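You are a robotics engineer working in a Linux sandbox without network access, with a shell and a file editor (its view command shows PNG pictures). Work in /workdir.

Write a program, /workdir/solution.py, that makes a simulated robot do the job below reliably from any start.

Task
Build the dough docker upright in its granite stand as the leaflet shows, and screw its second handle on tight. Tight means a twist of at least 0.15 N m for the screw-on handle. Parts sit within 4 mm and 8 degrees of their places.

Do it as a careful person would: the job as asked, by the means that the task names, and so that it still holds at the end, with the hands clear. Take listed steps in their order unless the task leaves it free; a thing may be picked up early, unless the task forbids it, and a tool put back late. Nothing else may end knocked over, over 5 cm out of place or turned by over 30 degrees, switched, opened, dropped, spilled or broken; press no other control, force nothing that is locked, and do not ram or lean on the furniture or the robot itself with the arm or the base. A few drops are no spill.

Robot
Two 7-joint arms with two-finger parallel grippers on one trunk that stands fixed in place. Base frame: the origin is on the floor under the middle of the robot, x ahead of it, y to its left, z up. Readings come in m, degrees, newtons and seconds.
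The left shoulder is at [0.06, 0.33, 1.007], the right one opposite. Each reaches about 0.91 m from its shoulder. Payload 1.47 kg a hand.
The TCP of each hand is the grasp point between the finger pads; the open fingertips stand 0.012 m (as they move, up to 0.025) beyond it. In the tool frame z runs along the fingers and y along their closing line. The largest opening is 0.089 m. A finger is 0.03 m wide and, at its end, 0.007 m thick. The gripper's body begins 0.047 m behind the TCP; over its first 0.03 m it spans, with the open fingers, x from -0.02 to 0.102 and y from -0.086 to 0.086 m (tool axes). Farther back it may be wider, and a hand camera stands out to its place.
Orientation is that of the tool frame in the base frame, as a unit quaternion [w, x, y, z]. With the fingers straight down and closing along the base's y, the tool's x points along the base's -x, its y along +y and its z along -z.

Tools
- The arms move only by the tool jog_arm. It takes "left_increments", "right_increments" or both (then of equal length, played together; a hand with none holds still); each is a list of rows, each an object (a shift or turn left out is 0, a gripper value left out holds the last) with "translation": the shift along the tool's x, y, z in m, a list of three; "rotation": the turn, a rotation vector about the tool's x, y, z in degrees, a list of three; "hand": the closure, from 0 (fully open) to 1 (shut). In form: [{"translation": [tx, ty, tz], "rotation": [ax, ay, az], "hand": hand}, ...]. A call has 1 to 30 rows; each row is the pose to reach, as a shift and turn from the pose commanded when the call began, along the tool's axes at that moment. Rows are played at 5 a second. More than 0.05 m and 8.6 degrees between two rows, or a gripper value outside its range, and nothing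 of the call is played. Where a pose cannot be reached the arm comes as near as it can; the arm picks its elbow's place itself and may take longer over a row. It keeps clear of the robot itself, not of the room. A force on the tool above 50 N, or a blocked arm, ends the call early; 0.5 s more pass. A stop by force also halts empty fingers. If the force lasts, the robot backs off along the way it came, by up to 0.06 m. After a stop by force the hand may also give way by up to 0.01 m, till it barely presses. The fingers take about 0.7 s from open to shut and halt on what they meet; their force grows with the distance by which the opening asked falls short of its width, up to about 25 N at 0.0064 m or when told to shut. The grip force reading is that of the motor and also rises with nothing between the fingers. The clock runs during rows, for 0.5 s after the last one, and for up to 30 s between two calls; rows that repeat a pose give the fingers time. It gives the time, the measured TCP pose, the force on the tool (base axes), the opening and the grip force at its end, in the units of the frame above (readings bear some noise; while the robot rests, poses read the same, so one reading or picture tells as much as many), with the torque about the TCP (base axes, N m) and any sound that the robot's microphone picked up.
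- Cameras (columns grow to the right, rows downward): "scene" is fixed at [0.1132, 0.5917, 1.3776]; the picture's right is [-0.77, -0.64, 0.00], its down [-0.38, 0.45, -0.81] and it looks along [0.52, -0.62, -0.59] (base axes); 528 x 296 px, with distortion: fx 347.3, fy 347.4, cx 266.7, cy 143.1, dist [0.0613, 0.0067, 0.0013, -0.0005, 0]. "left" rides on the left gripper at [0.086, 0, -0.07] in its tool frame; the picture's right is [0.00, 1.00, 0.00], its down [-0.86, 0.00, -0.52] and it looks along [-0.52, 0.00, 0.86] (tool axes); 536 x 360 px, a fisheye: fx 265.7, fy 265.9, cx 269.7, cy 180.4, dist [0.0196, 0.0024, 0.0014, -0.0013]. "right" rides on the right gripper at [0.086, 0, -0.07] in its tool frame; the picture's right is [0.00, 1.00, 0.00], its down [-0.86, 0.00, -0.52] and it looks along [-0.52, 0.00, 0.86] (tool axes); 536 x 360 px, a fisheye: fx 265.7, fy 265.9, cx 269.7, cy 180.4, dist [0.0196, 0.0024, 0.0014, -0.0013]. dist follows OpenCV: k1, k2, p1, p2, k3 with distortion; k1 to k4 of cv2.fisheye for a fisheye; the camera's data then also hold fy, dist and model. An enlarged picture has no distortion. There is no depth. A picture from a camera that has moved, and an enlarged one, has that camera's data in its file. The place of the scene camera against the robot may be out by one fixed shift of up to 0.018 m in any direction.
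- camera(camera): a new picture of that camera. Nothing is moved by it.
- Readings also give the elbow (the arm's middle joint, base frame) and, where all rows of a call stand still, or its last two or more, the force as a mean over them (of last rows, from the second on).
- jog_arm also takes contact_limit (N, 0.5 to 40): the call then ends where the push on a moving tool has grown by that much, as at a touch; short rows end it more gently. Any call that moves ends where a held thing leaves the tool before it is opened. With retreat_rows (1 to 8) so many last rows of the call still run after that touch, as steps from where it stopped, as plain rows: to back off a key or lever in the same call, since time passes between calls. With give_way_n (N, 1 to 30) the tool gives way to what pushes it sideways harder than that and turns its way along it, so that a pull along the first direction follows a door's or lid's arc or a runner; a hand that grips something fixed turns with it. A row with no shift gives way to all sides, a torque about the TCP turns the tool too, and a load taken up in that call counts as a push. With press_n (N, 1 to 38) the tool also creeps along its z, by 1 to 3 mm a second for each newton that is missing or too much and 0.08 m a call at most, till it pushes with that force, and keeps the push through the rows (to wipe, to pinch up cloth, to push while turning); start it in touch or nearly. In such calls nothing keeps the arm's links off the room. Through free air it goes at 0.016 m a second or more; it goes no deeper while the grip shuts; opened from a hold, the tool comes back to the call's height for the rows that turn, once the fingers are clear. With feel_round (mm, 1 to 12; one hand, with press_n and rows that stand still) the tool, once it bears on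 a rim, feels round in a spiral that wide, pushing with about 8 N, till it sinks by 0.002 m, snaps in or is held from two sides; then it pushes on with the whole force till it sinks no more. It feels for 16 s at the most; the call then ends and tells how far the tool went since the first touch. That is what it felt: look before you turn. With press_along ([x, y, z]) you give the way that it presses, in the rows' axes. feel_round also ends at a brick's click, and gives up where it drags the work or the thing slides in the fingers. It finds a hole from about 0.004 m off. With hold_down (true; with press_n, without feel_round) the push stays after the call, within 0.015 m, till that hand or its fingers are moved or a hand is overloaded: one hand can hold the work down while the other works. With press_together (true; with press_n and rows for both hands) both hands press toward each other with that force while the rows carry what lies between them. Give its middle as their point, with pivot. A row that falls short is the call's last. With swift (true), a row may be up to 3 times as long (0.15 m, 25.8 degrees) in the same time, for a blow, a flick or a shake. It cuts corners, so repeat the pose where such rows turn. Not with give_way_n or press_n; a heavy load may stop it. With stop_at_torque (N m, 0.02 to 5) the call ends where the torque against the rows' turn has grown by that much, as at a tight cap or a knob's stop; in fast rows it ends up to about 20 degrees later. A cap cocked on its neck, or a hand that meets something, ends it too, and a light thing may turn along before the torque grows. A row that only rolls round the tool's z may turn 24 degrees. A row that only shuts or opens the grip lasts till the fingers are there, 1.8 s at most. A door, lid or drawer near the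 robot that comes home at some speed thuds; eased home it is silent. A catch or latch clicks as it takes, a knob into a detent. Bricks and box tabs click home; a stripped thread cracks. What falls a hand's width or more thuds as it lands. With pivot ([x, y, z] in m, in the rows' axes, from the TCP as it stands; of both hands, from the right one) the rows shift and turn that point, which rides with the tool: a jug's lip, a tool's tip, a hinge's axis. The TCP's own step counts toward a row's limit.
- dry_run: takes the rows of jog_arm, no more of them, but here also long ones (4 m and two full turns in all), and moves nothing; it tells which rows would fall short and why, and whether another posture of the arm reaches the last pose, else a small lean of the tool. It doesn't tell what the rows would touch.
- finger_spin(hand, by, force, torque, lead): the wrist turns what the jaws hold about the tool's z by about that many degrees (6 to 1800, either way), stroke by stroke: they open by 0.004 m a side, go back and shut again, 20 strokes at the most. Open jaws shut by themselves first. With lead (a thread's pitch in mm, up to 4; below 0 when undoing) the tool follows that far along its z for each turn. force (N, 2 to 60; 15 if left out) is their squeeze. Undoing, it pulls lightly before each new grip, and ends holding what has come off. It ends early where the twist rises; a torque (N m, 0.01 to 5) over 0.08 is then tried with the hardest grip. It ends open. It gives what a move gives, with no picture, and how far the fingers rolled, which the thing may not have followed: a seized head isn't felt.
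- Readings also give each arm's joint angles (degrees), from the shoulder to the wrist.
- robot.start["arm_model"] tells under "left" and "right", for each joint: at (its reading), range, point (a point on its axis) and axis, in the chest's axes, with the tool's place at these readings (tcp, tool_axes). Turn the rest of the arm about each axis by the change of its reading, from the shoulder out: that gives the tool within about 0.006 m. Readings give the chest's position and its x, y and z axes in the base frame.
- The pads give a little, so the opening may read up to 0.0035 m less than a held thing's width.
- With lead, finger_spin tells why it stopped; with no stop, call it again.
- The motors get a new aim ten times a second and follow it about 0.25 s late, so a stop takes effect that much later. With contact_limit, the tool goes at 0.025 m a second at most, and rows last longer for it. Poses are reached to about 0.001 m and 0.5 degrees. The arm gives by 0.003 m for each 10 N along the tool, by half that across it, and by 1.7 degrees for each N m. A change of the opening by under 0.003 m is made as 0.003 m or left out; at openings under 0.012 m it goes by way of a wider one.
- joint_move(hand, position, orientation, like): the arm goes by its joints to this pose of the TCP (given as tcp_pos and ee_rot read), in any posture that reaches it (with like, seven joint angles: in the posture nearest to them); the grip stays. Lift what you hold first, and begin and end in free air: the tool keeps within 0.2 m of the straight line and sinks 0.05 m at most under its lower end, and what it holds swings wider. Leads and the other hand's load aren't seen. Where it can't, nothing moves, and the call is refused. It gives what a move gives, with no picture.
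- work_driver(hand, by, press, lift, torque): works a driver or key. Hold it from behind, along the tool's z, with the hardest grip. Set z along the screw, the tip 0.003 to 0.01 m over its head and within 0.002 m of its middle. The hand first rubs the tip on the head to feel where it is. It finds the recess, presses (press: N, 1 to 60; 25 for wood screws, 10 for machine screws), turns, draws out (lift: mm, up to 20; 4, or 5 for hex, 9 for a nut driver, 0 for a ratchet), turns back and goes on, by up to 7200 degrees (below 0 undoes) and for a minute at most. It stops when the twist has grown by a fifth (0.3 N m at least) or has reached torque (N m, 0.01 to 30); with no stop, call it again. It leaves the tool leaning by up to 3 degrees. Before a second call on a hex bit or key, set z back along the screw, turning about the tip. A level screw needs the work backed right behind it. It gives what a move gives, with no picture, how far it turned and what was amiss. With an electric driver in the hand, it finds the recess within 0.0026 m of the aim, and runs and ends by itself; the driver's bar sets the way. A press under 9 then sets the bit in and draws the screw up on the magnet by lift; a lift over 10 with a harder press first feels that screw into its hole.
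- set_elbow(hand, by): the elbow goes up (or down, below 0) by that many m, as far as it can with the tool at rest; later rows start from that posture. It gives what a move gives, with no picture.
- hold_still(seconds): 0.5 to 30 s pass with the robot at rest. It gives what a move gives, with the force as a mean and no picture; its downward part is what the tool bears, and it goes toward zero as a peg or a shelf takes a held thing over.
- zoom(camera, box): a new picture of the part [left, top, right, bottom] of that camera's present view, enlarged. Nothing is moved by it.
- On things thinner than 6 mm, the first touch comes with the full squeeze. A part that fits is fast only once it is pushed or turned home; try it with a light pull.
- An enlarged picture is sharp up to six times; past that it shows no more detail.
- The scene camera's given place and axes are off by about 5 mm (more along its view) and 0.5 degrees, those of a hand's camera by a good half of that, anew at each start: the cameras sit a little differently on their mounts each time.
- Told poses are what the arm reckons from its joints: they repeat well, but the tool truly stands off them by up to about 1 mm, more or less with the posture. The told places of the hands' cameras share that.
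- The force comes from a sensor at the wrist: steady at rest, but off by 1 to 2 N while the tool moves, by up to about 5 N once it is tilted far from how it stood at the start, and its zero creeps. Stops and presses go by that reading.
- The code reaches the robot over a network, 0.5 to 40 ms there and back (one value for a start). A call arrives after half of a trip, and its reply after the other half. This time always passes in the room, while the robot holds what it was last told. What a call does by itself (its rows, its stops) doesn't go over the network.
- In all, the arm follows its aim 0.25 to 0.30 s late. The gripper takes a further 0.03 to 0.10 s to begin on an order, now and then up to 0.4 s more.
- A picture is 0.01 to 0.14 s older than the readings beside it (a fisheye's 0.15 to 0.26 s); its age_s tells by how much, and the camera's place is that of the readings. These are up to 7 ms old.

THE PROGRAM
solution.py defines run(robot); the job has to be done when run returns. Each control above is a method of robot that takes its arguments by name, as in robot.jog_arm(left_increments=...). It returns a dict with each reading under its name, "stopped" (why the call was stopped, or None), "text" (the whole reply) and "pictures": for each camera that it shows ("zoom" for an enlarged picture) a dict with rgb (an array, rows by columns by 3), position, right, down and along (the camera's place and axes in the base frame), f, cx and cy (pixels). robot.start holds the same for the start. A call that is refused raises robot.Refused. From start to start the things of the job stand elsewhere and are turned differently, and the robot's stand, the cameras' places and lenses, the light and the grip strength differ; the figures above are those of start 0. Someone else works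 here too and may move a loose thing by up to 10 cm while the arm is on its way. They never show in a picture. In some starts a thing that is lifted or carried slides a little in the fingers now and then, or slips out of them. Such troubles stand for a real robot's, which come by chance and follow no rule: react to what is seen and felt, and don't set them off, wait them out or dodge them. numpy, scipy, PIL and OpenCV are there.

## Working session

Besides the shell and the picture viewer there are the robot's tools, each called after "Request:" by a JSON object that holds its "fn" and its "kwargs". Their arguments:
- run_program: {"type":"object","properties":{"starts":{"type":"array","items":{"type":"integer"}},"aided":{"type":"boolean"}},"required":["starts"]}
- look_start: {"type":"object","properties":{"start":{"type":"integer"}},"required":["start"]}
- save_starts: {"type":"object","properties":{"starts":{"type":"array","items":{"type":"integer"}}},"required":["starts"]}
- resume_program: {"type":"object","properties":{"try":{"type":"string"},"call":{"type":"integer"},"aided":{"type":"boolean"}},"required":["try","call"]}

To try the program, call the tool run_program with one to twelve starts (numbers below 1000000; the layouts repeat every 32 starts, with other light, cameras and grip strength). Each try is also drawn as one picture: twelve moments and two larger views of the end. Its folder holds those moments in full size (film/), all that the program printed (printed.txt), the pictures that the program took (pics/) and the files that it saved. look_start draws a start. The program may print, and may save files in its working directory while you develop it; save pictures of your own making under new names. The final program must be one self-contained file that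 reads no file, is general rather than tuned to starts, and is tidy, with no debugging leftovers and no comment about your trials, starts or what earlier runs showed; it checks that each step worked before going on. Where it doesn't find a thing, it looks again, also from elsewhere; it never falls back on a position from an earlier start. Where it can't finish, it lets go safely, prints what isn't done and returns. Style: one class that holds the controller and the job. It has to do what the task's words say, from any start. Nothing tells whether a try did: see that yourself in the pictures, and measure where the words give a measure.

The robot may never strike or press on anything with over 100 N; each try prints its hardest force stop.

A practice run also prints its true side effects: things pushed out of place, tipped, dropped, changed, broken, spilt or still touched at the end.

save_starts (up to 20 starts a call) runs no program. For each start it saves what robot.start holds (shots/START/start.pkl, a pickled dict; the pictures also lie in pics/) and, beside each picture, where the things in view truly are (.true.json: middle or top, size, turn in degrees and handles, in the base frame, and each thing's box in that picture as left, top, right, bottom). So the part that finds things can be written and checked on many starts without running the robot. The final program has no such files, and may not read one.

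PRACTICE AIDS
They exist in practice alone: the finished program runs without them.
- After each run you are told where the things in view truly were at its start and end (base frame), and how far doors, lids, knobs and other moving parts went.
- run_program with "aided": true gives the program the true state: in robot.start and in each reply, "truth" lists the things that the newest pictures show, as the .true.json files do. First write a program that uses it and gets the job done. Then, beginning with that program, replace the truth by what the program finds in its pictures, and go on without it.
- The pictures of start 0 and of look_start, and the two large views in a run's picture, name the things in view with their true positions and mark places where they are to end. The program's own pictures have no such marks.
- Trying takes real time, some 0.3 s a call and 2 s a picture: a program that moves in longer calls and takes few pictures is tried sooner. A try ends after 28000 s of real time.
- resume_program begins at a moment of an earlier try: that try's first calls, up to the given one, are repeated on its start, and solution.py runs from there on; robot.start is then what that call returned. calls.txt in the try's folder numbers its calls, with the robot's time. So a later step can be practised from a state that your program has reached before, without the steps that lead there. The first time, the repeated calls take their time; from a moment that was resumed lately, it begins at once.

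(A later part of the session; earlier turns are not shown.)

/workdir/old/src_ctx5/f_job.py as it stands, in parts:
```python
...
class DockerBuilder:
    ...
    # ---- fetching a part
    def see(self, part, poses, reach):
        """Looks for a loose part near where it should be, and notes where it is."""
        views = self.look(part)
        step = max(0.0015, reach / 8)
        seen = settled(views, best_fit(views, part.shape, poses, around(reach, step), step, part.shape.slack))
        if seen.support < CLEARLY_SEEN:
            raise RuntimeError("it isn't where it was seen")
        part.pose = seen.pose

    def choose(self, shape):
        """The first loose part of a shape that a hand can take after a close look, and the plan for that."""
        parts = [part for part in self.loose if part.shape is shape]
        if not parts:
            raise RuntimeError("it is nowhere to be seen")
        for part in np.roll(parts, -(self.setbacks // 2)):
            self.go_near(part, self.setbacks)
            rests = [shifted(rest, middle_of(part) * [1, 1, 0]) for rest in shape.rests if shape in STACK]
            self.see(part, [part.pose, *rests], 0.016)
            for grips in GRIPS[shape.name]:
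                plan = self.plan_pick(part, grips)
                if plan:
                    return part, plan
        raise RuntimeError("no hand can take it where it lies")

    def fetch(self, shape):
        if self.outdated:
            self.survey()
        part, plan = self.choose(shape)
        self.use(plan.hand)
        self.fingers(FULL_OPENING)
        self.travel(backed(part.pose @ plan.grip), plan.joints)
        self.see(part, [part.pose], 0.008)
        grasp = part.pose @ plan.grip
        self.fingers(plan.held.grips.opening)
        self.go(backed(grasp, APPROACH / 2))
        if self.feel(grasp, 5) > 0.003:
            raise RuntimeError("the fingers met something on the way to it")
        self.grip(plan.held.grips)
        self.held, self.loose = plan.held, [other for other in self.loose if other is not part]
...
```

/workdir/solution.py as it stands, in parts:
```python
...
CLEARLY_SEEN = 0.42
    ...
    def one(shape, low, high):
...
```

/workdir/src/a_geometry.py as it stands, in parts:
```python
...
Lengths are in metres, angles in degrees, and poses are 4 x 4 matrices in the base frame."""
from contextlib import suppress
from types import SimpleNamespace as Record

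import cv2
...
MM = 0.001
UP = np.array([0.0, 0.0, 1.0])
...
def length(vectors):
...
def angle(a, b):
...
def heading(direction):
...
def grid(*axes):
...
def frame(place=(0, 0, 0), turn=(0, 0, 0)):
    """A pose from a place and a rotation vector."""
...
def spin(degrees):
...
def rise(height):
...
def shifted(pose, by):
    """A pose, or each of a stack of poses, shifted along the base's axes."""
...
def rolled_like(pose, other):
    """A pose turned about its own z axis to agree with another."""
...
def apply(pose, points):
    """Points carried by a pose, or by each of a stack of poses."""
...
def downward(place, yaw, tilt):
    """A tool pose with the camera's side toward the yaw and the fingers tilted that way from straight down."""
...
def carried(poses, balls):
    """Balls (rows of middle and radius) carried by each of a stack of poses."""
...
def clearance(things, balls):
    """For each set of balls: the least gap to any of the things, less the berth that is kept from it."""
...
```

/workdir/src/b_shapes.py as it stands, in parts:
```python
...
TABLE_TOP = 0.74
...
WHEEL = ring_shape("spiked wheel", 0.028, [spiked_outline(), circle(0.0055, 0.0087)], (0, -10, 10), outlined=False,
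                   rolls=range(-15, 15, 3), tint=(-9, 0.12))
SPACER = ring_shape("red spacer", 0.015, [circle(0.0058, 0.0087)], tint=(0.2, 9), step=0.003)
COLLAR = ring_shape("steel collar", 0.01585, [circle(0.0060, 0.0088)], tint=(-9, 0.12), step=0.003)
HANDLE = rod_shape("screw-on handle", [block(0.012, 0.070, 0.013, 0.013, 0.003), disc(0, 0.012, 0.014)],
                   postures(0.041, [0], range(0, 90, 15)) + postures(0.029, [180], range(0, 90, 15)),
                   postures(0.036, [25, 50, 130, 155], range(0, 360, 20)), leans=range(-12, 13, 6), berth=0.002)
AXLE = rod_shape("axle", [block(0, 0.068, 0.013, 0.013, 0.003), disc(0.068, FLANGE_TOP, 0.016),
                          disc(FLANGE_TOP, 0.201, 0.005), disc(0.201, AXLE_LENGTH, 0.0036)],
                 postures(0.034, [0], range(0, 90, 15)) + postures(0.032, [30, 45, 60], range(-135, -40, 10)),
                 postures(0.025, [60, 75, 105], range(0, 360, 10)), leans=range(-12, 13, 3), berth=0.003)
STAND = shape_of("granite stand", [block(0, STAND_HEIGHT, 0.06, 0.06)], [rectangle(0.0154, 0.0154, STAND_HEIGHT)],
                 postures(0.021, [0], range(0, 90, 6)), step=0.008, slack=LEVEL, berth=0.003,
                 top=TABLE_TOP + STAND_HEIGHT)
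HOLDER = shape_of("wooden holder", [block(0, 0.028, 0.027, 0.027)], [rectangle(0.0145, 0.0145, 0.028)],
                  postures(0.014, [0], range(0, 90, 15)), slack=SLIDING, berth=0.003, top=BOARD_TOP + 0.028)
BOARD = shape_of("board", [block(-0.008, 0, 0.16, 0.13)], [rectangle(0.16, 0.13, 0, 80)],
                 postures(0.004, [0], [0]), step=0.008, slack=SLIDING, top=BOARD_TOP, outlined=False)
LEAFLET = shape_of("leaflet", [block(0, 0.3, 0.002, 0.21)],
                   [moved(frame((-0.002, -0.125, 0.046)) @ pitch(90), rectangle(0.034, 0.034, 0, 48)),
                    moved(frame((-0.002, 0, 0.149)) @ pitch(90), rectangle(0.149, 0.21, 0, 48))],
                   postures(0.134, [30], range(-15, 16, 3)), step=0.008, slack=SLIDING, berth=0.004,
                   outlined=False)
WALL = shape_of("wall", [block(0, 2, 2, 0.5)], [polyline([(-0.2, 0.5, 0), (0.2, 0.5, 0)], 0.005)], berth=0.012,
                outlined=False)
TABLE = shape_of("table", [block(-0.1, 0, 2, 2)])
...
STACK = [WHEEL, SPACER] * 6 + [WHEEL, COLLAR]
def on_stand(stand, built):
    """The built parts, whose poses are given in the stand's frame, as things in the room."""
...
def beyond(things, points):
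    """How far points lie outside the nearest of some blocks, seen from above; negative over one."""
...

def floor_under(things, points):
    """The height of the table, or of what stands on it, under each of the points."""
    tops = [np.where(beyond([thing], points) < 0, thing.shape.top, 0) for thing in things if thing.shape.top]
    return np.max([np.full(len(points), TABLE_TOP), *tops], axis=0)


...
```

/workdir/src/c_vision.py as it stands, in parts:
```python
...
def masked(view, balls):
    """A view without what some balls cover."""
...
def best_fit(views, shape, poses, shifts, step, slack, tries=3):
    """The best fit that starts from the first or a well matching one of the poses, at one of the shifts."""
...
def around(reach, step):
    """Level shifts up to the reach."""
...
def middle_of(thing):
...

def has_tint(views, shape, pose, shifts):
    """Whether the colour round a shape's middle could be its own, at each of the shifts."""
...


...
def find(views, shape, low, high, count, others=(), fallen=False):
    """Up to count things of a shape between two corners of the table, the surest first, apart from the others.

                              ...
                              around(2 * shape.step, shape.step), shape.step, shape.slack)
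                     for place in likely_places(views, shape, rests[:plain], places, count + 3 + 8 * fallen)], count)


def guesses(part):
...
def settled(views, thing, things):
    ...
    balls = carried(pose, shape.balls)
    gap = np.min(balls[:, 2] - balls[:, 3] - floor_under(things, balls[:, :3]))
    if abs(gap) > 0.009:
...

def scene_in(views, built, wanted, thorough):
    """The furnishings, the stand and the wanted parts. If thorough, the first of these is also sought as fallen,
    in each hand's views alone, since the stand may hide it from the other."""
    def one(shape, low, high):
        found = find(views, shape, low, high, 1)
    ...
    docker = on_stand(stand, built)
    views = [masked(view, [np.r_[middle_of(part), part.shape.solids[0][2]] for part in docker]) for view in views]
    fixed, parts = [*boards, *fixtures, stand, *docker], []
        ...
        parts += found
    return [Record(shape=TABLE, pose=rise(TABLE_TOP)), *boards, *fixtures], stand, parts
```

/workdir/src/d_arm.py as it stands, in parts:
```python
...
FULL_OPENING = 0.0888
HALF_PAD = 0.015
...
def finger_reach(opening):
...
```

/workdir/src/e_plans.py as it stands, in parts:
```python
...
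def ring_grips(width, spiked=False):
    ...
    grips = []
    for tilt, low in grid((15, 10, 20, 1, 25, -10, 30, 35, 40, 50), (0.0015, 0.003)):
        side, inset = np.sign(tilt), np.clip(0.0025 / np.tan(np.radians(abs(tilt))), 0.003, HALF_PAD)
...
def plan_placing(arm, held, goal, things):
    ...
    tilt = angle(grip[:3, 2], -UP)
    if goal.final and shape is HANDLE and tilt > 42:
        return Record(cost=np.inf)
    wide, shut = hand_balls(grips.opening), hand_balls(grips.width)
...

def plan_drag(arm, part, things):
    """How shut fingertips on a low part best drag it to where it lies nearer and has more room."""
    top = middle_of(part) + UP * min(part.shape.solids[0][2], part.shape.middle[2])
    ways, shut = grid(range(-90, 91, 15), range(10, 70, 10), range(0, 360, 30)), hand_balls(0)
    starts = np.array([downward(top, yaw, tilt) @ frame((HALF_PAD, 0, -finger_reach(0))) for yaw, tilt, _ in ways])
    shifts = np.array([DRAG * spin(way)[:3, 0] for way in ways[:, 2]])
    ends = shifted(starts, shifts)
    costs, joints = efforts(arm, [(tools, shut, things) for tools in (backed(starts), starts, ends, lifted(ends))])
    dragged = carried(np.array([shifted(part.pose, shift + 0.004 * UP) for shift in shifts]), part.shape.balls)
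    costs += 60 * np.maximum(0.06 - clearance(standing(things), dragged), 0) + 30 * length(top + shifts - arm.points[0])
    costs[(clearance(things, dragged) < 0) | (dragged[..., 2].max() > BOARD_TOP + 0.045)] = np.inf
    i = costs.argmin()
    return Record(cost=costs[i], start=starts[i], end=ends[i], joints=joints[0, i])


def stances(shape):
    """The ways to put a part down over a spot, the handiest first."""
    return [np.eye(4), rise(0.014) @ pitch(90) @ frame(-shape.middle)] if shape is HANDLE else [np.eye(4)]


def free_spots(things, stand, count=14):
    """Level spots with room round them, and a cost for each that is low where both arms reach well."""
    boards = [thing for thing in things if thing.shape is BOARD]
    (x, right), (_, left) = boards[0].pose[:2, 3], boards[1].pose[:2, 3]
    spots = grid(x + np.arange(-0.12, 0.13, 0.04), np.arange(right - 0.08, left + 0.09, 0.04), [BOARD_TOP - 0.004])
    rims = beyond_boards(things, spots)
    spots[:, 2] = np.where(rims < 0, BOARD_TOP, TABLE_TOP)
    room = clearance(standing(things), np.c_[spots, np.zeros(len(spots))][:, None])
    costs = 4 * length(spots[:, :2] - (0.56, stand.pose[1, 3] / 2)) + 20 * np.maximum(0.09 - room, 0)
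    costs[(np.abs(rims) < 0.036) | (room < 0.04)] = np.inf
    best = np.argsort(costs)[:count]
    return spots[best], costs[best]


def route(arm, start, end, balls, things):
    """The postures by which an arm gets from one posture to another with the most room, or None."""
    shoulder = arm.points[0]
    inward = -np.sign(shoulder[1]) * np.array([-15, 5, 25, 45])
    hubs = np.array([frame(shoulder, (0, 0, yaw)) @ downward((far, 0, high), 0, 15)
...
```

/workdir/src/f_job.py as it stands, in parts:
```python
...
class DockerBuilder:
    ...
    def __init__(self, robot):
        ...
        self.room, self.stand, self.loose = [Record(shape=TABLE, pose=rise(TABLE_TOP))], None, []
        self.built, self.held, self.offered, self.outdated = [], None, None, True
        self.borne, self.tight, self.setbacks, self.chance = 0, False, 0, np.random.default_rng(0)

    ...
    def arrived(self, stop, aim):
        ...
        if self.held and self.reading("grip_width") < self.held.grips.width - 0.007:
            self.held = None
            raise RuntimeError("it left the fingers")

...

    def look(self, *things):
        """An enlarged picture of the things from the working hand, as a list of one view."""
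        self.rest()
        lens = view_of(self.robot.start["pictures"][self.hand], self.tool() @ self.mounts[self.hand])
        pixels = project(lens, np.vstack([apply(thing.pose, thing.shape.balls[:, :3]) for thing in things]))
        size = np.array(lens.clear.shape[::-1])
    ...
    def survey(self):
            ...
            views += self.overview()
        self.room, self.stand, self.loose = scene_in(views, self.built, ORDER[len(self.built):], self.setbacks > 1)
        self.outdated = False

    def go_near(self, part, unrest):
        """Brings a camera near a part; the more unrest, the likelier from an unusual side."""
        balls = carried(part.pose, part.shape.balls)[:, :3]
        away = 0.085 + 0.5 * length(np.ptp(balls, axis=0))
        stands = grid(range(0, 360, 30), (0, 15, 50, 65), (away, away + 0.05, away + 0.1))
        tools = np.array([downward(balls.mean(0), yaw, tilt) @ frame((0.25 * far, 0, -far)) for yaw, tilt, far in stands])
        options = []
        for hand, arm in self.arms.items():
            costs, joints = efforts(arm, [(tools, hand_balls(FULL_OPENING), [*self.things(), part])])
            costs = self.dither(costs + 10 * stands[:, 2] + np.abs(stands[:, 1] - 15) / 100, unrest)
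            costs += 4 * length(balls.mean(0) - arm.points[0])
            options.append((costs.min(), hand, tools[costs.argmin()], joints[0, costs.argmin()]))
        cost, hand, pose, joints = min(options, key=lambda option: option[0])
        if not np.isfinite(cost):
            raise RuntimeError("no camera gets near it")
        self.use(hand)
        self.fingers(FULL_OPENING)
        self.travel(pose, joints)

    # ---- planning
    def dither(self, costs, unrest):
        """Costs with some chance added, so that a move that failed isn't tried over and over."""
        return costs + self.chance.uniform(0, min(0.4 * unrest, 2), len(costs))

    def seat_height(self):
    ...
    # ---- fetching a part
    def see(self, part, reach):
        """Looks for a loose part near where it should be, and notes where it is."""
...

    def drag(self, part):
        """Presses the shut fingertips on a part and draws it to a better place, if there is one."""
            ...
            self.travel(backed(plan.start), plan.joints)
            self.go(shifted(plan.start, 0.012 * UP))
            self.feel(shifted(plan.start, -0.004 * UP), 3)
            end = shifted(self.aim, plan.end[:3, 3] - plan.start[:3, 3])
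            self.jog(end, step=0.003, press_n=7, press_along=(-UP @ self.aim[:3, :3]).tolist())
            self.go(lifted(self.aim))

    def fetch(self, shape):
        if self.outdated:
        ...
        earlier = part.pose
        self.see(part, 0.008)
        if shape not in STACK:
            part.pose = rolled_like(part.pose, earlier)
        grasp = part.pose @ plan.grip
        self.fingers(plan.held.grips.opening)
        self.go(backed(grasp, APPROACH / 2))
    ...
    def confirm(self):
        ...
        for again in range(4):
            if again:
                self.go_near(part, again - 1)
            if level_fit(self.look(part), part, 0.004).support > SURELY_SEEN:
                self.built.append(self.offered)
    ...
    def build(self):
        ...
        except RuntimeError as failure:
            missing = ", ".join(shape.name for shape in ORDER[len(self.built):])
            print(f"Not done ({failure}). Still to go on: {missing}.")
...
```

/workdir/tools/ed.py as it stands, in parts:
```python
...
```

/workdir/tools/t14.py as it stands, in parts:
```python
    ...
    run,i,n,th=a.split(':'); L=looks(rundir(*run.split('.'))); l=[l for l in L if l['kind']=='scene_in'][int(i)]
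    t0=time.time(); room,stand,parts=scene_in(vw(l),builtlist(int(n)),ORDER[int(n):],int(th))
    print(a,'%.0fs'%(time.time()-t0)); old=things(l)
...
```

View /workdir/out/m.png

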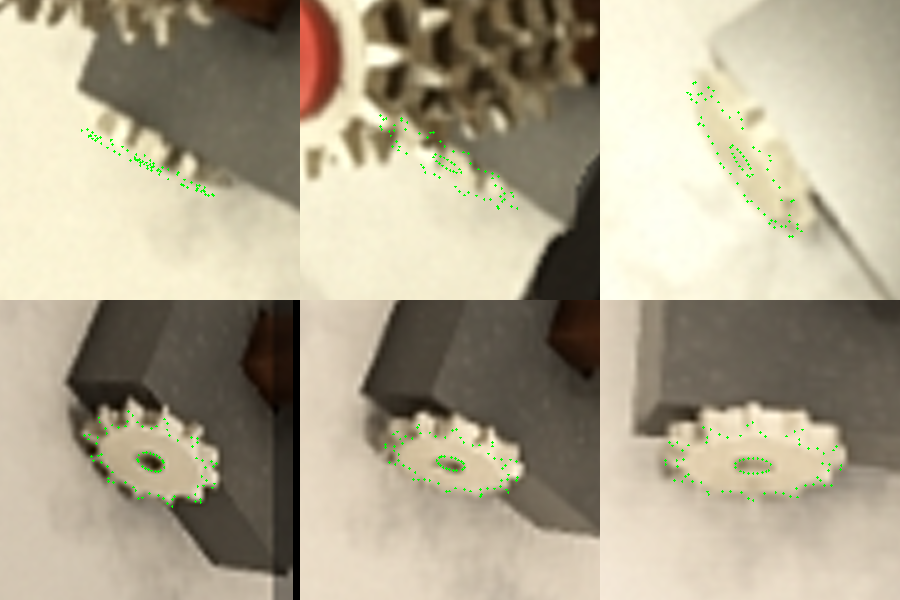

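```bash
cd /workdir/tools; python - <<'E'
from ed import *
# ---- shapes
sub(B,'''def floor_under(things, points):
    """The height of the table, or of what stands on it, under each of the points."""
    tops = [np.where(beyond([thing], points) < 0, thing.shape.top, 0) for thing in things if thing.shape.top]''',
'''def floor_under(things, points, inset=0.0):
    """The height of the table, or of what stands on it, under each of the points."""
    tops = [np.where(beyond([thing], points) < -inset, thing.shape.top, 0) for thing in things if thing.shape.top]''')
# ---- vision
sub(C,"floor_under(things, balls[:, :3]))","floor_under(things, balls[:, :3], 0.004))")
sub(C,'''def has_tint(''','''def bulk(parts):
    """A ball round the thickest piece of each part."""
    return [np.r_[middle_of(part), part.shape.solids[0][2]] for part in parts]


def has_tint(''')
sub(C,"count + 3 + 8 * fallen)], count)","count + 3 + 3 * fallen)], count)")
cut(C,"def scene_in(","    def one(",'''def scene_in(views, built, wanted):
    """The furnishings, the stand and the wanted parts."""
''')
cut(C,"    views = [masked(view, [np.r_","    return [Record(shape=TABLE",'''    views = [masked(view, bulk(docker)) for view in views]
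    fixed, parts = [*boards, *fixtures, stand, *docker], []
    for shape in (SPACER, AXLE, HANDLE, WHEEL, COLLAR):
        count = sum(other is shape for other in wanted)
        parts += find(views, shape, low, high, count, fixed + parts) if count else []
''')
# ---- plans
sub(E,"grid((15, 10, 20, 1, 25, -10, 30, 35, 40, 50), (0.0015, 0.003))","grid((15, 10, 20, 1, 25, -10, 30, 35, 40, 50, -25, -40), (0.0015, 0.003))")
sub(E,"""    if goal.final and shape is HANDLE and tilt > 42:
""","""    unseen = angle((grip @ CAMERA)[:3, 3], UP) > shape.blindness - 3
    if goal.final and (unseen or shape is HANDLE and tilt > 42):
""")
cut(E,"def plan_drag(","def stances(",'''def plan_drag(arm, part, things):
    """How shut fingertips on a part best drag it toward the middle of a board and away from other things."""
    balls, shut = carried(part.pose, part.shape.balls), hand_balls(0)
    top = np.r_[middle_of(part)[:2], np.max(balls[:, 2] + balls[:, 3])]
    ways = grid(range(0, 360, 15), (-50, -30, 10, 20, 30, 40, 50, 60), range(0, 360, 30))
    starts = np.array([downward(top, yaw, tilt) @ frame((HALF_PAD * np.sign(tilt), 0, -finger_reach(0)))
                       for yaw, tilt, _ in ways])
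    shifts = np.array([DRAG * spin(way)[:3, 0] for way in ways[:, 2]])
    ends = shifted(starts, shifts)
    costs, joints = efforts(arm, [(tools, shut, things) for tools in (backed(starts), starts, ends, lifted(ends))])
    for share in (0.3, 1):
        dragged = balls + np.c_[share * shifts + 0.005 * UP, np.zeros(len(shifts))][:, None]
        costs[clearance(things, dragged) < 0] = np.inf
    boards = np.array([thing.pose[:3, 3] for thing in things if thing.shape is BOARD])
    costs += 30 * length((top + shifts)[:, None] - boards).min(1)
    costs += 60 * np.maximum(0.06 - clearance(standing(things), dragged), 0)
    costs[(top + shifts)[:, 0] < min(boards[0, 0] - 0.14, top[0] - MM)] = np.inf
    i = costs.argmin()
    return Record(cost=costs[i], start=starts[i], end=ends[i], joints=joints[0, i],
                  depth=top[2] - middle_of(part)[2])


def plan_look(arm, part, things):
    """Tool poses whose camera shows a part from near by, with their costs and joint angles."""
    points = apply(part.pose, part.shape.balls[:, :3])
    middle, away = points.mean(0), 0.085 + 0.5 * length(np.ptp(points, axis=0))
    stands = grid(range(0, 360, 30), (-15, 0, 15, 50, 65, 80), (away, away + 0.05, away + 0.1))
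    tools = np.array([downward(middle, yaw, tilt) @ frame((0.25 * far, 0, -far)) for yaw, tilt, far in stands])
    costs, joints = efforts(arm, [(tools, hand_balls(FULL_OPENING), [*things, part])])
    sights = (tools @ CAMERA)[:, :3, 3] - middle
    askew = np.abs(angle(sights, part.pose[:3, 2]) - part.shape.aspect)
    rays = np.c_[sights, np.zeros(len(sights))][:, None] * np.linspace(0.15, 1, 25)[:, None] + np.r_[middle, 0]
    costs += np.maximum(askew - 25, 0) / 20 + 3 * (clearance(standing(things), rays) < 0)
    costs += 10 * stands[:, 2] + np.abs(stands[:, 1] - 15) / 100 + 4 * length(middle - arm.points[0])
    return tools, costs, joints[0]


''')
# ---- job
sub(F,"""        self.built, self.held, self.offered, self.outdated = [], None, None, True
""","""        self.built, self.held, self.offered, self.losses, self.outdated = [], None, None, [], True
""")
sub(F,"""            self.held = None
            raise RuntimeError("it left the fingers")""","""            self.losses.append(self.carrying())
            self.held = None
            raise RuntimeError("it left the fingers")""")
sub(F,'''    def look(self, *things):''','''    def look_about(self):
        """All that the working hand's camera shows."""
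        self.rest()
        return self.view(self.call("camera", camera=self.hand)["pictures"][self.hand])

    def look(self, *things):''')
sub(F,'''            self.rest()
            views.append(self.view(self.call("camera", camera=self.hand)["pictures"][self.hand]))
''','''            views.append(self.look_about())
''')
sub(F,"ORDER[len(self.built):], self.setbacks > 1)","ORDER[len(self.built):])")
cut(F,"    def go_near(","    # ---- planning",'''    def go_near(self, part, unrest):
        """Brings a camera near a part, if it can; the more unrest, the likelier from an unusual side."""
        options = []
        for hand, arm in self.arms.items():
            tools, costs, joints = plan_look(arm, part, self.things(but=part))
            costs = self.dither(costs, unrest)
            options.append((costs.min(), hand, tools[costs.argmin()], joints[costs.argmin()]))
        cost, hand, pose, joints = min(options, key=lambda option: option[0])
        if np.isfinite(cost):
            self.use(hand)
            self.fingers(FULL_OPENING)
            self.travel(pose, joints)
        return np.isfinite(cost)

    def search(self, shape):
        """Yields what may be a fallen part, as seen from four sides of where one was lost and of the stand."""
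        for lost in [*[part for part in self.losses[::-1] if part.shape is shape], self.stand]:
            for side in heading(self.stand.pose[:3, 0]) + np.arange(0, 360, 90):
                spot = frame((*lost.pose[:2, 3], TABLE_TOP), (0, 0, side)) @ frame((0.08, 0, 0.03), (0, 55, 0))
                if self.go_near(Record(shape=WHEEL, pose=spot), self.setbacks - 1):
                    views = [masked(self.look_about(), bulk(on_stand(self.stand, self.built)))]
                    yield from find(views, shape, spot[:2, 3] - 0.14, spot[:2, 3] + 0.14, 2, self.things(), fallen=True)

''')
cut(F,"    def see(","    def drag(",'''    def see(self, part, poses, reach):
        """Looks for a loose part within a reach of one of the poses, notes where it is, and tells if it is there."""
        views = self.look(part)
        step = max(0.0015, reach / 8)
        seen = best_fit(views, part.shape, poses, around(reach, step), step, part.shape.slack, tries=6)
        seen = settled(views, seen, [*self.room, self.stand])
        if seen.support > CLEARLY_SEEN:
            part.pose = seen.pose
        return seen.support > CLEARLY_SEEN

    def examined(self, parts):
        """Yields those of the parts that a close look bears out; only they count as loose ones."""
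        for part in parts:
            self.loose = [other for other in self.loose if other is not part]
            if self.go_near(part, self.setbacks) and self.see(part, guesses(part), 0.016):
                self.loose.append(part)
                yield part
            elif not self.setbacks:
                raise RuntimeError("it isn't where it was seen")

    def choose(self, shape):
        """The first loose part of a shape that a hand can take, and the plan for that."""
        known = [part for part in self.loose if part.shape is shape]
        for parts in (np.roll(known, -(self.setbacks // 2)), self.search(shape) if self.setbacks > 1 else []):
            part = None
            for part in self.examined(parts):
                for grips in GRIPS[shape.name]:
                    plan = self.plan_pick(part, grips)
                    if plan:
                        return part, plan
                if not any(part is other for other in known):
                    break
            if part:
                self.drag(part)
                raise RuntimeError("no hand could take it where it lay")
        raise RuntimeError("it is nowhere to be seen")

''')
sub(F,"""            self.go(shifted(plan.start, 0.012 * UP))
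            self.feel(shifted(plan.start, -0.004 * UP), 3)
""","""            self.go(shifted(plan.start, 0.01 * UP))
            self.feel(shifted(plan.start, -plan.depth * UP), 3)
""")
sub(F,"""            self.go(lifted(self.aim))

    def fetch""","""            self.jog(lifted(self.aim))

    def fetch""")
sub(F,"""        self.see(part, 0.008)
        if shape not in STACK:
            part.pose = rolled_like(part.pose, earlier)
        grasp = part.pose @ plan.grip
""","""        if not self.see(part, guesses(part) if shape in STACK else [earlier], 0.008):
            raise RuntimeError("it has gone from its place")
        grasp = (part.pose if shape in STACK else rolled_like(part.pose, earlier)) @ plan.grip
""")
sub(F,"""            if again:
                self.go_near(part, again - 1)
            if level_fit""","""            if again and not self.go_near(part, again - 1):
                break
            if level_fit""")
E
grep -n "in STACK\|in (STAND" ../src/*.py; cat t12.py
```

```text
../src/c_vision.py:252:    if shape in STACK:
../src/f_job.py:322:        if not self.see(part, guesses(part) if shape in STACK else [earlier], 0.008):
../src/f_job.py:324:        grasp = (part.pose if shape in STACK else rolled_like(part.pose, earlier)) @ plan.grip
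../src/f_job.py:376:        self.sight([thing for thing in self.things()[::-1] if thing.shape in (STAND, AXLE, WHEEL)][0]
from t9 import *
L=looks(rundir(19,9))
l=[l for l in L if l['kind']=='scene_in'][2]
T=things(l); st=pickle.load(open('/workdir/shots/9/start.pkl','rb'))
class R: start=st
b=DockerBuilder(R); b.room=[Record(shape=TABLE,pose=rise(TABLE_TOP))]+T[:5]; b.stand=T[5]; b.loose=T[6:]
print([t.shape.name for t in T])
for s in ORDER[:-1]: b.built.append(Record(shape=s,pose=rise(b.seat_height())))
h=b.loose[0]; h.pose=[l for l in L if l['kind']=='settled' and l['found'][0][0].startswith('screw')][0]['found'][0][1]
for k in range(3):
    t0=time.time()
    P={hand:plan_drag(arm,h,b.things(but=h)) for hand,arm in b.arms.items()}
    hand,p=min(P.items(),key=lambda o:o[1].cost)
    print(hand,p.cost,p.start[:3,3],p.end[:3,3]-p.start[:3,3],'tilt',angle(p.start[:3,2],-UP),p.joints.round(),time.time()-t0)
    h.pose=shifted(h.pose,p.end[:3,3]-p.start[:3,3])
    for g in GRIPS[HANDLE.name]:
        r=b.plan_pick(h,g); print('  pick',g.width,r and (r.hand,r.cost))
```

```bash
cd /workdir/tools; python - <<'E'
from ed import *
sub(F,"pose=spot), self.setbacks - 1)","pose=spot), self.setbacks)")
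sub(A,"from contextlib import suppress\n","from contextlib import suppress\nfrom itertools import islice\n")
cut(F,"    def examined(","    def drag(",'''    def is_there(self, part):
        """Tells whether a close look shows a part; only then does it count as a loose one."""
        others = [other for other in self.loose if other is not part]
        self.loose = [part, *others]
        there = self.go_near(part, self.setbacks) and self.see(part, guesses(part), 0.016)
        self.loose = self.loose if there else others
        return there

    def candidates(self, shape):
        """Yields the known parts of a shape that are still there, or else the first that a search finds."""
        for part in np.roll([part for part in self.loose if part.shape is shape], -(self.setbacks // 2)):
            if self.is_there(part):
                yield part
            elif not self.setbacks:
                raise RuntimeError("it isn't where it was seen")
        if not any(part.shape is shape for part in self.loose):
            yield from islice(filter(self.is_there, self.search(shape)), 1)

    def choose(self, shape):
        """The first loose part of a shape that a hand can take, and the plan for that."""
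        part = None
        for part in self.candidates(shape):
            for grips in GRIPS[shape.name]:
                plan = self.plan_pick(part, grips)
                if plan:
                    return part, plan
        if not part:
            raise RuntimeError("it is nowhere to be seen")
        self.drag(part)
        raise RuntimeError("no hand could take it where it lay")

''')
E
sed -i 's/,ORDER\[int(n):\],int(th))/,ORDER[int(n):])/; s/run,i,n,th=a.split(.:.)/run,i,n=a.split(":")/' t14.py
cat > t17.py <<'E'
from t14 import *
def builder(run,s,idx,n):
    L=looks(rundir(run,s)); l=[l for l in L if l['kind']=='scene_in'][idx]; T=things(l)
    class R: start=pickle.load(open(f'/workdir/shots/{s}/start.pkl','rb'))
    b=DockerBuilder(R); b.room=[Record(shape=TABLE,pose=rise(TABLE_TOP))]+[t for t in T if t.shape in (BOARD,WALL,LEAFLET,HOLDER)]
    b.stand=[t for t in T if t.shape is STAND][0]; b.loose=[t for t in T if t.shape in (HANDLE,COLLAR,SPACER,AXLE,WHEEL)]; b.built=builtlist(n)
    return b,L,l
def trial(b,p):
    t0=time.time()
    for hand,arm in b.arms.items():
        tools,c,j=plan_look(arm,p,b.things(but=p)); i=c.argmin(); e=(tools[i]@CAMERA)[:3,3]-middle_of(p)
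        print('  look',hand,'%.2f'%c[i],'slant %.0f dist %.2f'%(angle(e,p.pose[:3,2]),length(e)),j[i].round())
    for g in GRIPS[p.shape.name]:
        r=b.plan_pick(p,g)
        print('  pick',g.width,r and (r.hand,round(r.cost,2),'tilt %.0f'%angle(r.grip[:3,2],-UP),r.joints.round()))
        if r:
            b.hand=r.hand; b.held=r.held; b.outdated=False; lo=b.loose; b.loose=[x for x in lo if x is not p]; d=b.plan_delivery(); b.loose=lo; b.held=None; print('    final',d.final,d.place[:3,3].round(3)); break
    P={hand:plan_drag(arm,p,b.things(but=p)) for hand,arm in b.arms.items()}
    hand,d=min(P.items(),key=lambda o:o[1].cost)
    print('  drag',hand,round(d.cost,2),d.start[:3,3].round(3),(d.end[:3,3]-d.start[:3,3]).round(3),'tilt %.0f'%angle(d.start[:3,2],-UP),d.joints.round(),'%.0fs'%(time.time()-t0))
if __name__=='__main__':
  for s,place,k in ((3,(0.66,-0.055),slice(3,4)),(7,(0.51,0.03),slice(None))):
    b,L,l=builder(20,s,-3,13); b.loose=[t for t in b.loose if t.shape is not WHEEL]; V=[masked(v,bulk(on_stand(b.stand,b.built))) for v in vw(l)]
    for v in V:
        t0=time.time(); f=find([v],WHEEL,np.array(place)-0.14,np.array(place)+0.14,2,b.things(),fallen=True)
        print(s,[(middle_of(t).round(3).tolist(),round(t.support,2),round(angle(t.pose[:3,2],UP))) for t in f],'%.0fs'%(time.time()-t0))
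        for t in f:
            if length(middle_of(t)[:2]-place)<0.012 and t.support>0.5: p=t
    b.loose.append(p); trial(b,p)
E
python t17.py
```

```text
3 [([0.654, 0.084, 0.745], 0.42, 26), ([0.569, 0.084, 0.744], 0.41, 24)] 4s
3 [([0.687, 0.074, 0.745], 0.64, 19), ([0.766, 0.085, 0.745], 0.35, 8)] 3s
3 [([0.788, 0.076, 0.762], 0.4, 47)] 4s
3 [([0.659, -0.055, 0.769], 0.59, 77), ([0.768, -0.112, 0.788], 0.42, 24)] 4s
3 [([0.658, -0.053, 0.77], 0.53, 77)] 3s
3 [([0.66, -0.054, 0.769], 0.49, 78), ([0.638, -0.097, 0.769], 0.34, 79)] 4s
  look left 5.65 slant 42 dist 0.23 [ 36.  37.  -0. 133.   6. -55.  -1.]
  look right 4.87 slant 31 dist 0.23 [  34.   29.   -0.   93.  -17.   52. -106.]
  pick 0.055 ('right', np.float64(2.28), 'tilt 30', array([ 38.,  30.,  -0., 111., -81.,  38., -36.]))
    final True [ 0.705 -0.112  0.934]
  drag left 8.59 [ 0.647 -0.046  0.823] [-0.022  0.039  0.   ] tilt 60 [ 35.  36.  -0. 126.   7. -42.  -2.] 7s
7 [([0.438, -0.101, 0.745], 0.47, 26), ([0.525, -0.114, 0.745], 0.46, 2)] 3s
7 [([0.656, -0.106, 0.745], 0.46, 23), ([0.484, -0.11, 0.744], 0.32, 4)] 3s
7 [([0.511, 0.031, 0.786], 0.68, 2), ([0.638, -0.108, 0.745], 0.4, 31)] 4s
7 [([0.51, 0.03, 0.787], 0.65, 3), ([0.489, 0.144, 0.787], 0.37, 3)] 3s
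7 [([0.479, 0.026, 0.787], 0.68, 27), ([0.456, 0.069, 0.744], 0.47, 3)] 3s
7 [([0.509, 0.031, 0.786], 0.77, 2), ([0.39, 0.034, 0.769], 0.52, 79)] 4s
  look left 4.00 slant 30 dist 0.23 [ 35.  21.  -0.  98.   0.  60. -25.]
  look right 4.23 slant 12 dist 0.28 [ 40.   9.   0. 110.  -3.  46.  12.]
  pick 0.055 ('left', np.float64(4.92), 'tilt 25', array([ 45.,  23.,  -0., 105., -28.,  60., -67.]))
    final True [0.532 0.076 0.933]
  drag left 10.64 [0.504 0.023 0.819] [ 0.    -0.045  0.   ] tilt 50 [ 57.  38.  -0.  89. -44.  83. -45.] 6s
```

```bash
cd /workdir; ls out/*.py old; cat out/res*.py 2>/dev/null | head -40; sed -n 330,336p runs/020_start3/calls.txt | cut -c1-200; grep -n "PRINT" runs/020_start7/log.txt | head -4;  grep -n "PRINT" runs/020_start2/log.txt
```

```text
out/few.py

old:
exp1.py
exp2.py
exp3.py
exp4.py
exp_solution.py
exphead.py
exphead2.py
explore_old.py
geo.py
src_ctx4
src_ctx5
src_ctx6
src_ctx7a
330 554.6 s jog_arm
331 555.7 s jog_arm
332 558.9 s joint_move
333 559.8 s jog_arm
334 561.1 s jog_arm
335 564.1 s joint_move
336 565.1 s hold_still
85:PRINT axle: it didn't go in
96:PRINT axle: it didn't go in
107:PRINT axle: it didn't go in
148:PRINT spiked wheel: it can't be lined up with its place
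413:PRINT red spacer: it left the fingers
499:PRINT spiked wheel: it left the fingers
579:PRINT red spacer: no hand could take it where it lay
693:PRINT steel collar: it left the fingers
```

```bash
cd /workdir; grep -h -B1 "PRINT.*left the fingers" runs/0{18,19,20}_start*/log.txt | grep -v "^--" | sed 's/{.*}//; s/q \[.*\] w/w/' | cut -c1-100 | paste - - | cut -c1-170; sed -n 570,580p runs/020_start2/log.txt | cut -c1-200
```

```text
359 jog_arm r  t 578.4 [0.4539, -0.4106, 0.8368] w 0.0 F [-0.5, -0.4, 0.5] Tz 0.01 STOP stopped in r	PRINT steel collar: it left the fingers
470 jog_arm r  t 774.6 [0.5064, 0.0697, 0.8658] w 0.0 F [-0.4, -0.5, 0.5] Tz -0.03 STOP stopped in r	PRINT screw-on handle: it left the fingers
74 jog_arm l  t 137.0 [0.6434, -0.1776, 0.9981] w 0.03 F [-0.6, -0.9, -0.5] Tz 0.07 STOP stopped in 	PRINT spiked wheel: it left the fingers
122 joint_move r  t 223.8 [0.5779, -0.056, 0.9203] w 0.0 F [-3.0, 2.5, -2.2] Tz 0.04 STOP stopped (r	PRINT spiked wheel: it left the fingers
155 jog_arm r  t 291.8 [0.6286, 0.0381, 0.8341] w 0.0 F [0.1, 0.0, 0.3] Tz -0.01 STOP stopped in row	PRINT spiked wheel: it left the fingers
272 joint_move r  t 439.3 [0.5709, -0.1858, 0.9633] w 0.0 F [-0.9, 4.0, 1.2] Tz -0.1 STOP stopped (r	PRINT red spacer: it left the fingers
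328 joint_move l  t 537.7 [0.6188, 0.1884, 0.9085] w 0.0 F [0.4, -3.1, -2.3] Tz 0.04 STOP stopped (l	PRINT spiked wheel: it left the fingers
459 jog_arm r  t 762.7 [0.4677, -0.2324, 0.8372] w 0.0 F [-0.6, 0.0, 0.1] Tz 0.03 STOP stopped in ro	PRINT steel collar: it left the fingers
332 joint_move r  t 558.9 [0.6443, -0.0572, 0.964] w 0.0 F [-0.8, -1.1, 2.7] Tz -0.02 STOP stopped (	PRINT spiked wheel: it left the fingers
360 joint_move l  t 580.0 [0.5018, 0.2272, 0.943] w 0.0 F [-1.9, -3.1, 1.3] Tz 0.01 STOP stopped (le	PRINT spiked wheel: it left the fingers
396 joint_move l  t 646.4 [0.4885, 0.0882, 0.9964] w 0.0 F [-0.1, 0.5, 0.1] Tz -0.01 STOP stopped (l	PRINT spiked wheel: it left the fingers
    best_fit red spacer [ 0.4223 -0.4654  0.7499] sup 0.72 tilt 21.5 hd -177.4 ERR [-0.7  0.6 -0.1] T22 Y-82.0
    settled red spacer [ 0.4222 -0.4654  0.7497] sup 0.71 tilt 21.7 hd -176.6 ERR [-0.8  0.6 -0.3] T22 Y-82.0
  > plan_pick None cpu 1.0
377 jog_arm r {'n': 1, 'hand': 1.0} t 626.5 [0.4448, -0.4774, 0.8576] q [-15, -1, -6, 138, 0, 43, 10] w 0.0 F [-0.5, 0.0, 0.4] Tz 0.01 
378 joint_move r {'like': [-24.65, -2.43, 0.0, 142.78, 14.73, 42.3, -110.78]} t 630.1 [0.4223, -0.4644, 0.839] q [-14, -2, -11, 143, 14, 42, -111] w 0.0 F [0.0, 0.2, 0.2] Tz 0.01 
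379 jog_arm r {'n': 2} t 631.8 [0.4253, -0.4553, 0.7924] q [-13, 5, -9, 145, 20, 34, -114] w 0.0 F [-0.1, 0.2, 0.3] Tz 0.01 
380 jog_arm r {'contact_limit': 3, 'n': 4} t 633.2 [0.4254, -0.4555, 0.7828] q [-13, 6, -9, 145, 21, 32, -115] w 0.0 F [-0.5, 0.0, 0.6] Tz 0.0 STOP stopped in row 4 (right hand): the force on the tool
381 jog_arm r {'press_n': 7, 'press_along': [-0.18, -0.0, 0.98], 'n': 16} t 636.9 [0.39, -0.4352, 0.7661] q [-12, 3, -8, 153, 24, 26, -117] w 0.0 F [2.7, -1.6, 6.1] Tz 0.03 
382 jog_arm r {'n': 2} t 637.8 [0.3851, -0.437, 0.822] q [-13, -8, -9, 153, 14, 37, -109] w 0.0 F [-0.3, 0.2, -0.1] Tz 0.0 
PRINT red spacer: no hand could take it where it lay
383 jog_arm r {'n': 2} t 638.7 [0.3824, -0.4464, 0.8817] q [-15, -16, -10, 149, 9, 49, -106] w 0.0 F [-0.2, 0.5, -0.3] Tz 0.0 
```

```bash
cd /workdir/tools; cat > t18.py <<'E'
from t17 import *
L=looks(rundir(20,2)); k=[i for i,l in enumerate(L) if l['kind']=='settled' and l['n']==376][0]
idx=sum(l['kind']=='scene_in' for l in L[:k])-1
b,L,l=builder(20,2,idx,10); p=things(L[k])[0]
b.loose=[t for t in b.loose if length(middle_of(t)-middle_of(p))>0.015]
print([(t.shape.name,middle_of(t).round(3)) for t in b.things()[1:7]],[(t.shape.name,middle_of(t).round(3)) for t in b.loose])
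b.loose.append(p); g=GRIPS[SPACER.name][0]; arm=b.arms['right']; st=picking(p,g,b.things(but=p))
ok=np.ones(len(g.poses),bool)
for tools,balls,th in st:
    c=clearance(th,carried(tools,balls)); ok&=c>=0; print((c>=0).sum(),ok.sum())
for tools,balls,th in st:
    j,r=inverse(arm,tools[ok]); print(r.sum(),(strain(j)<1).sum(), (clearance(th+arm.neighbours,arm_balls(forward(arm,j)[1]))>0).sum())
print(np.c_[np.array(g.families)[ok],j.round(),strain(j).round(2),clearance(th+arm.neighbours,arm_balls(forward(arm,j)[1])).round(3)][:40])
trial(b,p)
E
python t18.py
```

```text
[('board', array([ 0.588, -0.363,  0.743])), ('board', array([0.572, 0.267, 0.744])), ('wall', array([ 0.628, -1.142,  1.74 ])), ('leaflet', array([ 0.86 , -0.063,  0.873])), ('wooden holder', array([ 0.687, -0.433,  0.762])), ('granite stand', array([ 0.595, -0.088,  0.761]))] [('screw-on handle', array([ 0.71 , -0.379,  0.76 ])), ('spiked wheel', array([0.691, 0.048, 0.744])), ('spiked wheel', array([0.45 , 0.394, 0.752])), ('steel collar', array([ 0.468, -0.237,  0.754]))]
506 506
520 500
241 234
284 232
534 232
202 57 231
199 42 229
194 33 230
194 33 230
204 65 232
[[  15.        0.0015  -22.       -8.       -0.      152.        4.       29.      152.        0.95      0.13  ]
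 [  15.        0.0015  -20.       -9.       -0.      154.       -4.       26.      145.        0.83      0.138 ]
 [  15.        0.0015  -20.      -10.       -0.      157.      -12.       22.      139.        0.86      0.144 ]
 [  15.        0.0015  -20.      -11.       -0.      159.      -20.       18.      132.        1.09      0.147 ]
 [  15.        0.0015  -16.      -11.       -0.      159.      119.        7.     -120.        1.71      0.165 ]
 [  15.        0.0015  -19.      -12.       -0.      161.      106.       12.     -124.        1.42      0.155 ]
 [  15.        0.0015  -22.      -12.       -0.      161.       93.       17.     -130.        1.14      0.142 ]
 [  15.        0.0015  -27.       -6.       -0.      150.       25.       34.     -175.        1.36      0.103 ]
 [  15.        0.0015  -25.       -6.       -0.      150.       18.       33.     -175.        1.36      0.111 ]
 [  15.        0.0015  -23.       -7.       -0.      151.       11.       31.      159.        1.07      0.121 ]
 [  15.        0.003   -22.       -8.       -0.      153.        4.       29.      152.        0.95      0.13  ]
 [  15.        0.003   -20.       -9.       -0.      154.       -4.       26.      145.        0.82      0.138 ]
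 [  15.        0.003   -20.      -10.       -0.      157.      -12.       23.      139.        0.85      0.145 ]
 [  15.        0.003   -20.      -12.       -0.      159.      -20.       19.      132.        1.07      0.148 ]
 [  15.        0.003   -22.      -13.        0.      162.      -30.       14.      126.        1.34      0.146 ]
 [  15.        0.003   -14.      -10.        0.      155.      134.        2.     -119.        2.        0.169 ]
 [  15.        0.003   -15.      -12.       -0.      159.      118.        7.     -119.        1.72      0.166 ]
 [  15.        0.003   -19.      -13.       -0.      161.      105.       12.     -123.        1.42      0.156 ]
 [  15.        0.003   -22.      -13.       -0.      161.       93.       17.     -129.        1.14      0.143 ]
 [  15.        0.003   -28.       -7.       -0.      151.       32.       34.     -175.        1.36      0.097 ]
 [  15.        0.003   -27.       -7.       -0.      150.       25.       34.     -175.        1.36      0.103 ]
 [  15.        0.003   -25.       -7.       -0.      150.       18.       33.     -175.        1.36      0.111 ]
 [  15.        0.003   -23.       -7.       -0.      151.       11.       31.      159.        1.07      0.121 ]
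 [  10.        0.0015  -22.      -10.       -0.      156.       10.       23.      146.        0.85      0.136 ]
 [  10.        0.0015  -21.      -10.       -0.      158.        5.       20.      137.        0.99      0.142 ]
 [  10.        0.0015  -21.      -11.       -0.      159.       -1.       17.      128.        1.15      0.146 ]
 [  10.        0.0015  -21.      -12.       -0.      162.       -7.       14.      119.        1.34      0.149 ]
 [  10.        0.0015  -16.      -12.        0.      161.       89.        9.     -106.        1.6       0.165 ]
 [  10.        0.0015  -25.       -8.       -0.      154.       28.       27.     -175.        1.36      0.119 ]
 [  10.        0.0015  -24.       -9.       -0.      154.       22.       26.     -175.        1.36      0.124 ]
 [  10.        0.0015  -23.       -9.       -0.      155.       16.       25.      155.        0.99      0.13  ]
 [  10.        0.003   -22.      -10.       -0.      156.       10.       23.      146.        0.84      0.136 ]
 [  10.        0.003   -21.      -11.       -0.      158.        5.       21.      137.        0.97      0.142 ]
 [  10.        0.003   -21.      -11.       -0.      160.       -1.       18.      128.        1.13      0.146 ]
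 [  10.        0.003   -21.      -12.       -0.      162.       -7.       14.      119.        1.33      0.149 ]
 [  10.        0.003   -21.      -13.        0.      164.      -12.       10.      108.        1.54      0.151 ]
 [  10.        0.003   -13.      -12.       -0.      161.       95.        5.      -94.        1.84      0.178 ]
 [  10.        0.003   -16.      -12.        0.      162.       88.        9.     -105.        1.6       0.166 ]
 [  10.        0.003   -26.       -9.       -0.      154.       33.       27.     -175.        1.36      0.115 ]
 [  10.        0.003   -25.       -9.       -0.      154.       27.       27.     -175.        1.36      0.118 ]]
  look left 5.61 slant 28 dist 0.21 [ 71.  62.  -0.  85.  18. -32. -11.]
  look right 3.39 slant 19 dist 0.21 [-14.  -3.  -0. 139. -19.  50. 120.]
  pick 0.03 ('right', np.float64(3.7), 'tilt 25', array([-31.,   1.,  -0., 140.,  21.,  48.,  -8.]))
    final True [ 0.595 -0.088  0.907]
  drag right 5.28 [ 0.421 -0.465  0.788] [0.    0.045 0.   ] tilt 30 [-19.  23.  -0. 108.  -2.  79.  -3.] 8s
```

```bash
cd /workdir/tools; sed -i '/^print(np.c_/,$d' t18.py; cat >> t18.py <<'E'
c,j=efforts(arm,st); print([(g.families[i],round(c[i],2),j[0,i].round().tolist()) for i in np.flatnonzero(np.isfinite(c))])
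for t in (50,25,1,-10,-25,-40):
    i=[k for k,f in enumerate(g.families) if f[0]==t][0]; print(t,angle((g.holds[i]@CAMERA)[:3,3],UP))
E
python t18.py | tail -7;  sed -n 560,569p ../runs/020_start2/log.txt | cut -c1-200
```

```text
[((np.float64(-25.0), np.float64(0.0015)), np.float64(0.05), [-31.0, 1.0, -0.0, 140.0, 21.0, 48.0, -8.0]), ((np.float64(-25.0), np.float64(0.0015)), np.float64(0.07), [-27.0, 1.0, -0.0, 140.0, 13.0, 46.0, -12.0]), ((np.float64(-25.0), np.float64(0.0015)), np.float64(0.12), [-23.0, -0.0, -0.0, 141.0, 5.0, 44.0, -16.0]), ((np.float64(-25.0), np.float64(0.0015)), np.float64(0.24), [-20.0, -2.0, 0.0, 143.0, -3.0, 42.0, -20.0]), ((np.float64(-25.0), np.float64(0.0015)), np.float64(0.48), [-17.0, -4.0, 0.0, 146.0, -12.0, 38.0, -23.0]), ((np.float64(-25.0), np.float64(0.0015)), np.float64(0.87), [-14.0, -6.0, 0.0, 150.0, -23.0, 35.0, -26.0]), ((np.float64(-25.0), np.float64(0.0015)), np.float64(1.38), [-13.0, -9.0, 0.0, 154.0, -34.0, 31.0, -28.0]), ((np.float64(-25.0), np.float64(0.003)), np.float64(0.05), [-34.0, 1.0, -0.0, 141.0, 29.0, 48.0, -3.0]), ((np.float64(-25.0), np.float64(0.003)), np.float64(0.05), [-31.0, 1.0, -0.0, 140.0, 21.0, 48.0, -8.0]), ((np.float64(-25.0), np.float64(0.003)), np.float64(0.06), [-27.0, 0.0, -0.0, 140.0, 13.0, 47.0, -12.0]), ((np.float64(-25.0), np.float64(0.003)), np.float64(0.12), [-23.0, -1.0, -0.0, 141.0, 5.0, 45.0, -16.0]), ((np.float64(-25.0), np.float64(0.003)), np.float64(0.23), [-20.0, -2.0, 0.0, 143.0, -3.0, 42.0, -20.0]), ((np.float64(-25.0), np.float64(0.003)), np.float64(0.47), [-17.0, -4.0, 0.0, 146.0, -12.0, 39.0, -24.0]), ((np.float64(-25.0), np.float64(0.003)), np.float64(0.85), [-14.0, -7.0, 0.0, 150.0, -23.0, 35.0, -26.0]), ((np.float64(-25.0), np.float64(0.003)), np.float64(1.36), [-13.0, -9.0, 0.0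, 154.0, -34.0, 31.0, -29.0]), ((np.float64(-40.0), np.float64(0.0015)), np.float64(0.06), [-27.0, 15.0, -0.0, 121.0, 9.0, 66.0, -9.0]), ((np.float64(-40.0), np.float64(0.0015)), np.float64(0.05), [-21.0, 13.0, -0.0, 122.0, 1.0, 64.0, -12.0]), ((np.float64(-40.0), np.float64(0.0015)), np.float64(0.06), [-16.0, 11.0, -0.0, 125.0, -8.0, 61.0, -14.0]), ((np.float64(-40.0), np.float64(0.0015)), np.float64(0.06), [-11.0, 8.0, 0.0, 130.0, -17.0, 57.0, -15.0]), ((np.float64(-40.0), np.float64(0.0015)), np.float64(0.06), [-6.0, 5.0, 0.0, 136.0, -27.0, 54.0, -16.0]), ((np.float64(-40.0), np.float64(0.003)), np.float64(0.05), [-27.0, 15.0, -0.0, 121.0, 9.0, 66.0, -9.0]), ((np.float64(-40.0), np.float64(0.003)), np.float64(0.05), [-22.0, 13.0, -0.0, 122.0, 1.0, 64.0, -12.0]), ((np.float64(-40.0), np.float64(0.003)), np.float64(0.06), [-16.0, 11.0, -0.0, 125.0, -8.0, 61.0, -14.0]), ((np.float64(-40.0), np.float64(0.003)), np.float64(0.06), [-11.0, 8.0, 0.0, 130.0, -17.0, 58.0, -16.0]), ((np.float64(-40.0), np.float64(0.003)), np.float64(0.06), [-6.0, 5.0, 0.0, 136.0, -27.0, 54.0, -16.0]), ((np.float64(-40.0), np.float64(0.003)), np.float64(0.09), [-2.0, 2.0, 0.0, 142.0, -39.0, 50.0, -16.0])]
50 4.325056144068692
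25 19.566719994223725
1 40.7501821618248
-10 50.67462612374899
-25 62.43949913955782
-40 76.51450010494426
369 jog_arm l {'n': 1, 'hand': 0.21} t 613.4 [0.5947, -0.0873, 0.9436] q [37, 31, 1, 83, -3, 50, 7] w 0.07 F [0.1, 0.8, 0.0] Tz -0.01 
370 jog_arm l {'n': 3} t 614.5 [0.5812, -0.0786, 1.0007] q [37, 26, 2, 82, -3, 57, 6] w 0.07 F [0.0, 0.6, -0.2] Tz -0.01 
371 hold_still l {} t 615.5 [0.5813, -0.0787, 1.0012] q [37, 26, 2, 82, -3, 57, 6] w 0.07 F [0.17, 0.63, -0.04] Tz -0.01 
372 zoom left {'box': [201, 108, 331, 238]}
    level_fit spiked wheel [ 0.5953 -0.0874  0.917 ] sup 0.72 tilt 0.0 hd 72.9 ERR [ 0.3  0.6 -0. ] T180 Y133.0
  > persist ======== built 12 setbacks 1 spiked wheel cpu 34.6
373 joint_move l {'like': [-6.63, -26.34, -0.0, 121.54, 1.83, 69.92, -7.06]} t 618.3 [0.46, 0.3703, 1.1208] q [-6, -26, 0, 122, 2, 70, -7] w 0.07 F [-0.3, 0.8, 0.0] Tz -0.01 
374 joint_move r {'like': [-21.08, -1.57, -0.0, 138.29, -0.01, 43.29, 8.95]} t 620.2 [0.4451, -0.4774, 0.8579] q [-15, -1, -6, 138, 0, 44, 9] w 0.0884 F [-0.2, -0.1, -0.2] Tz 0.01 
375 hold_still r {} t 621.2 [0.4448, -0.4774, 0.8576] q [-15, -1, -6, 138, 0, 43, 9] w 0.0884 F [-0.34, -0.01, 0.18] Tz 0.01 
376 zoom right {'box': [219, 134, 319, 234]}
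```

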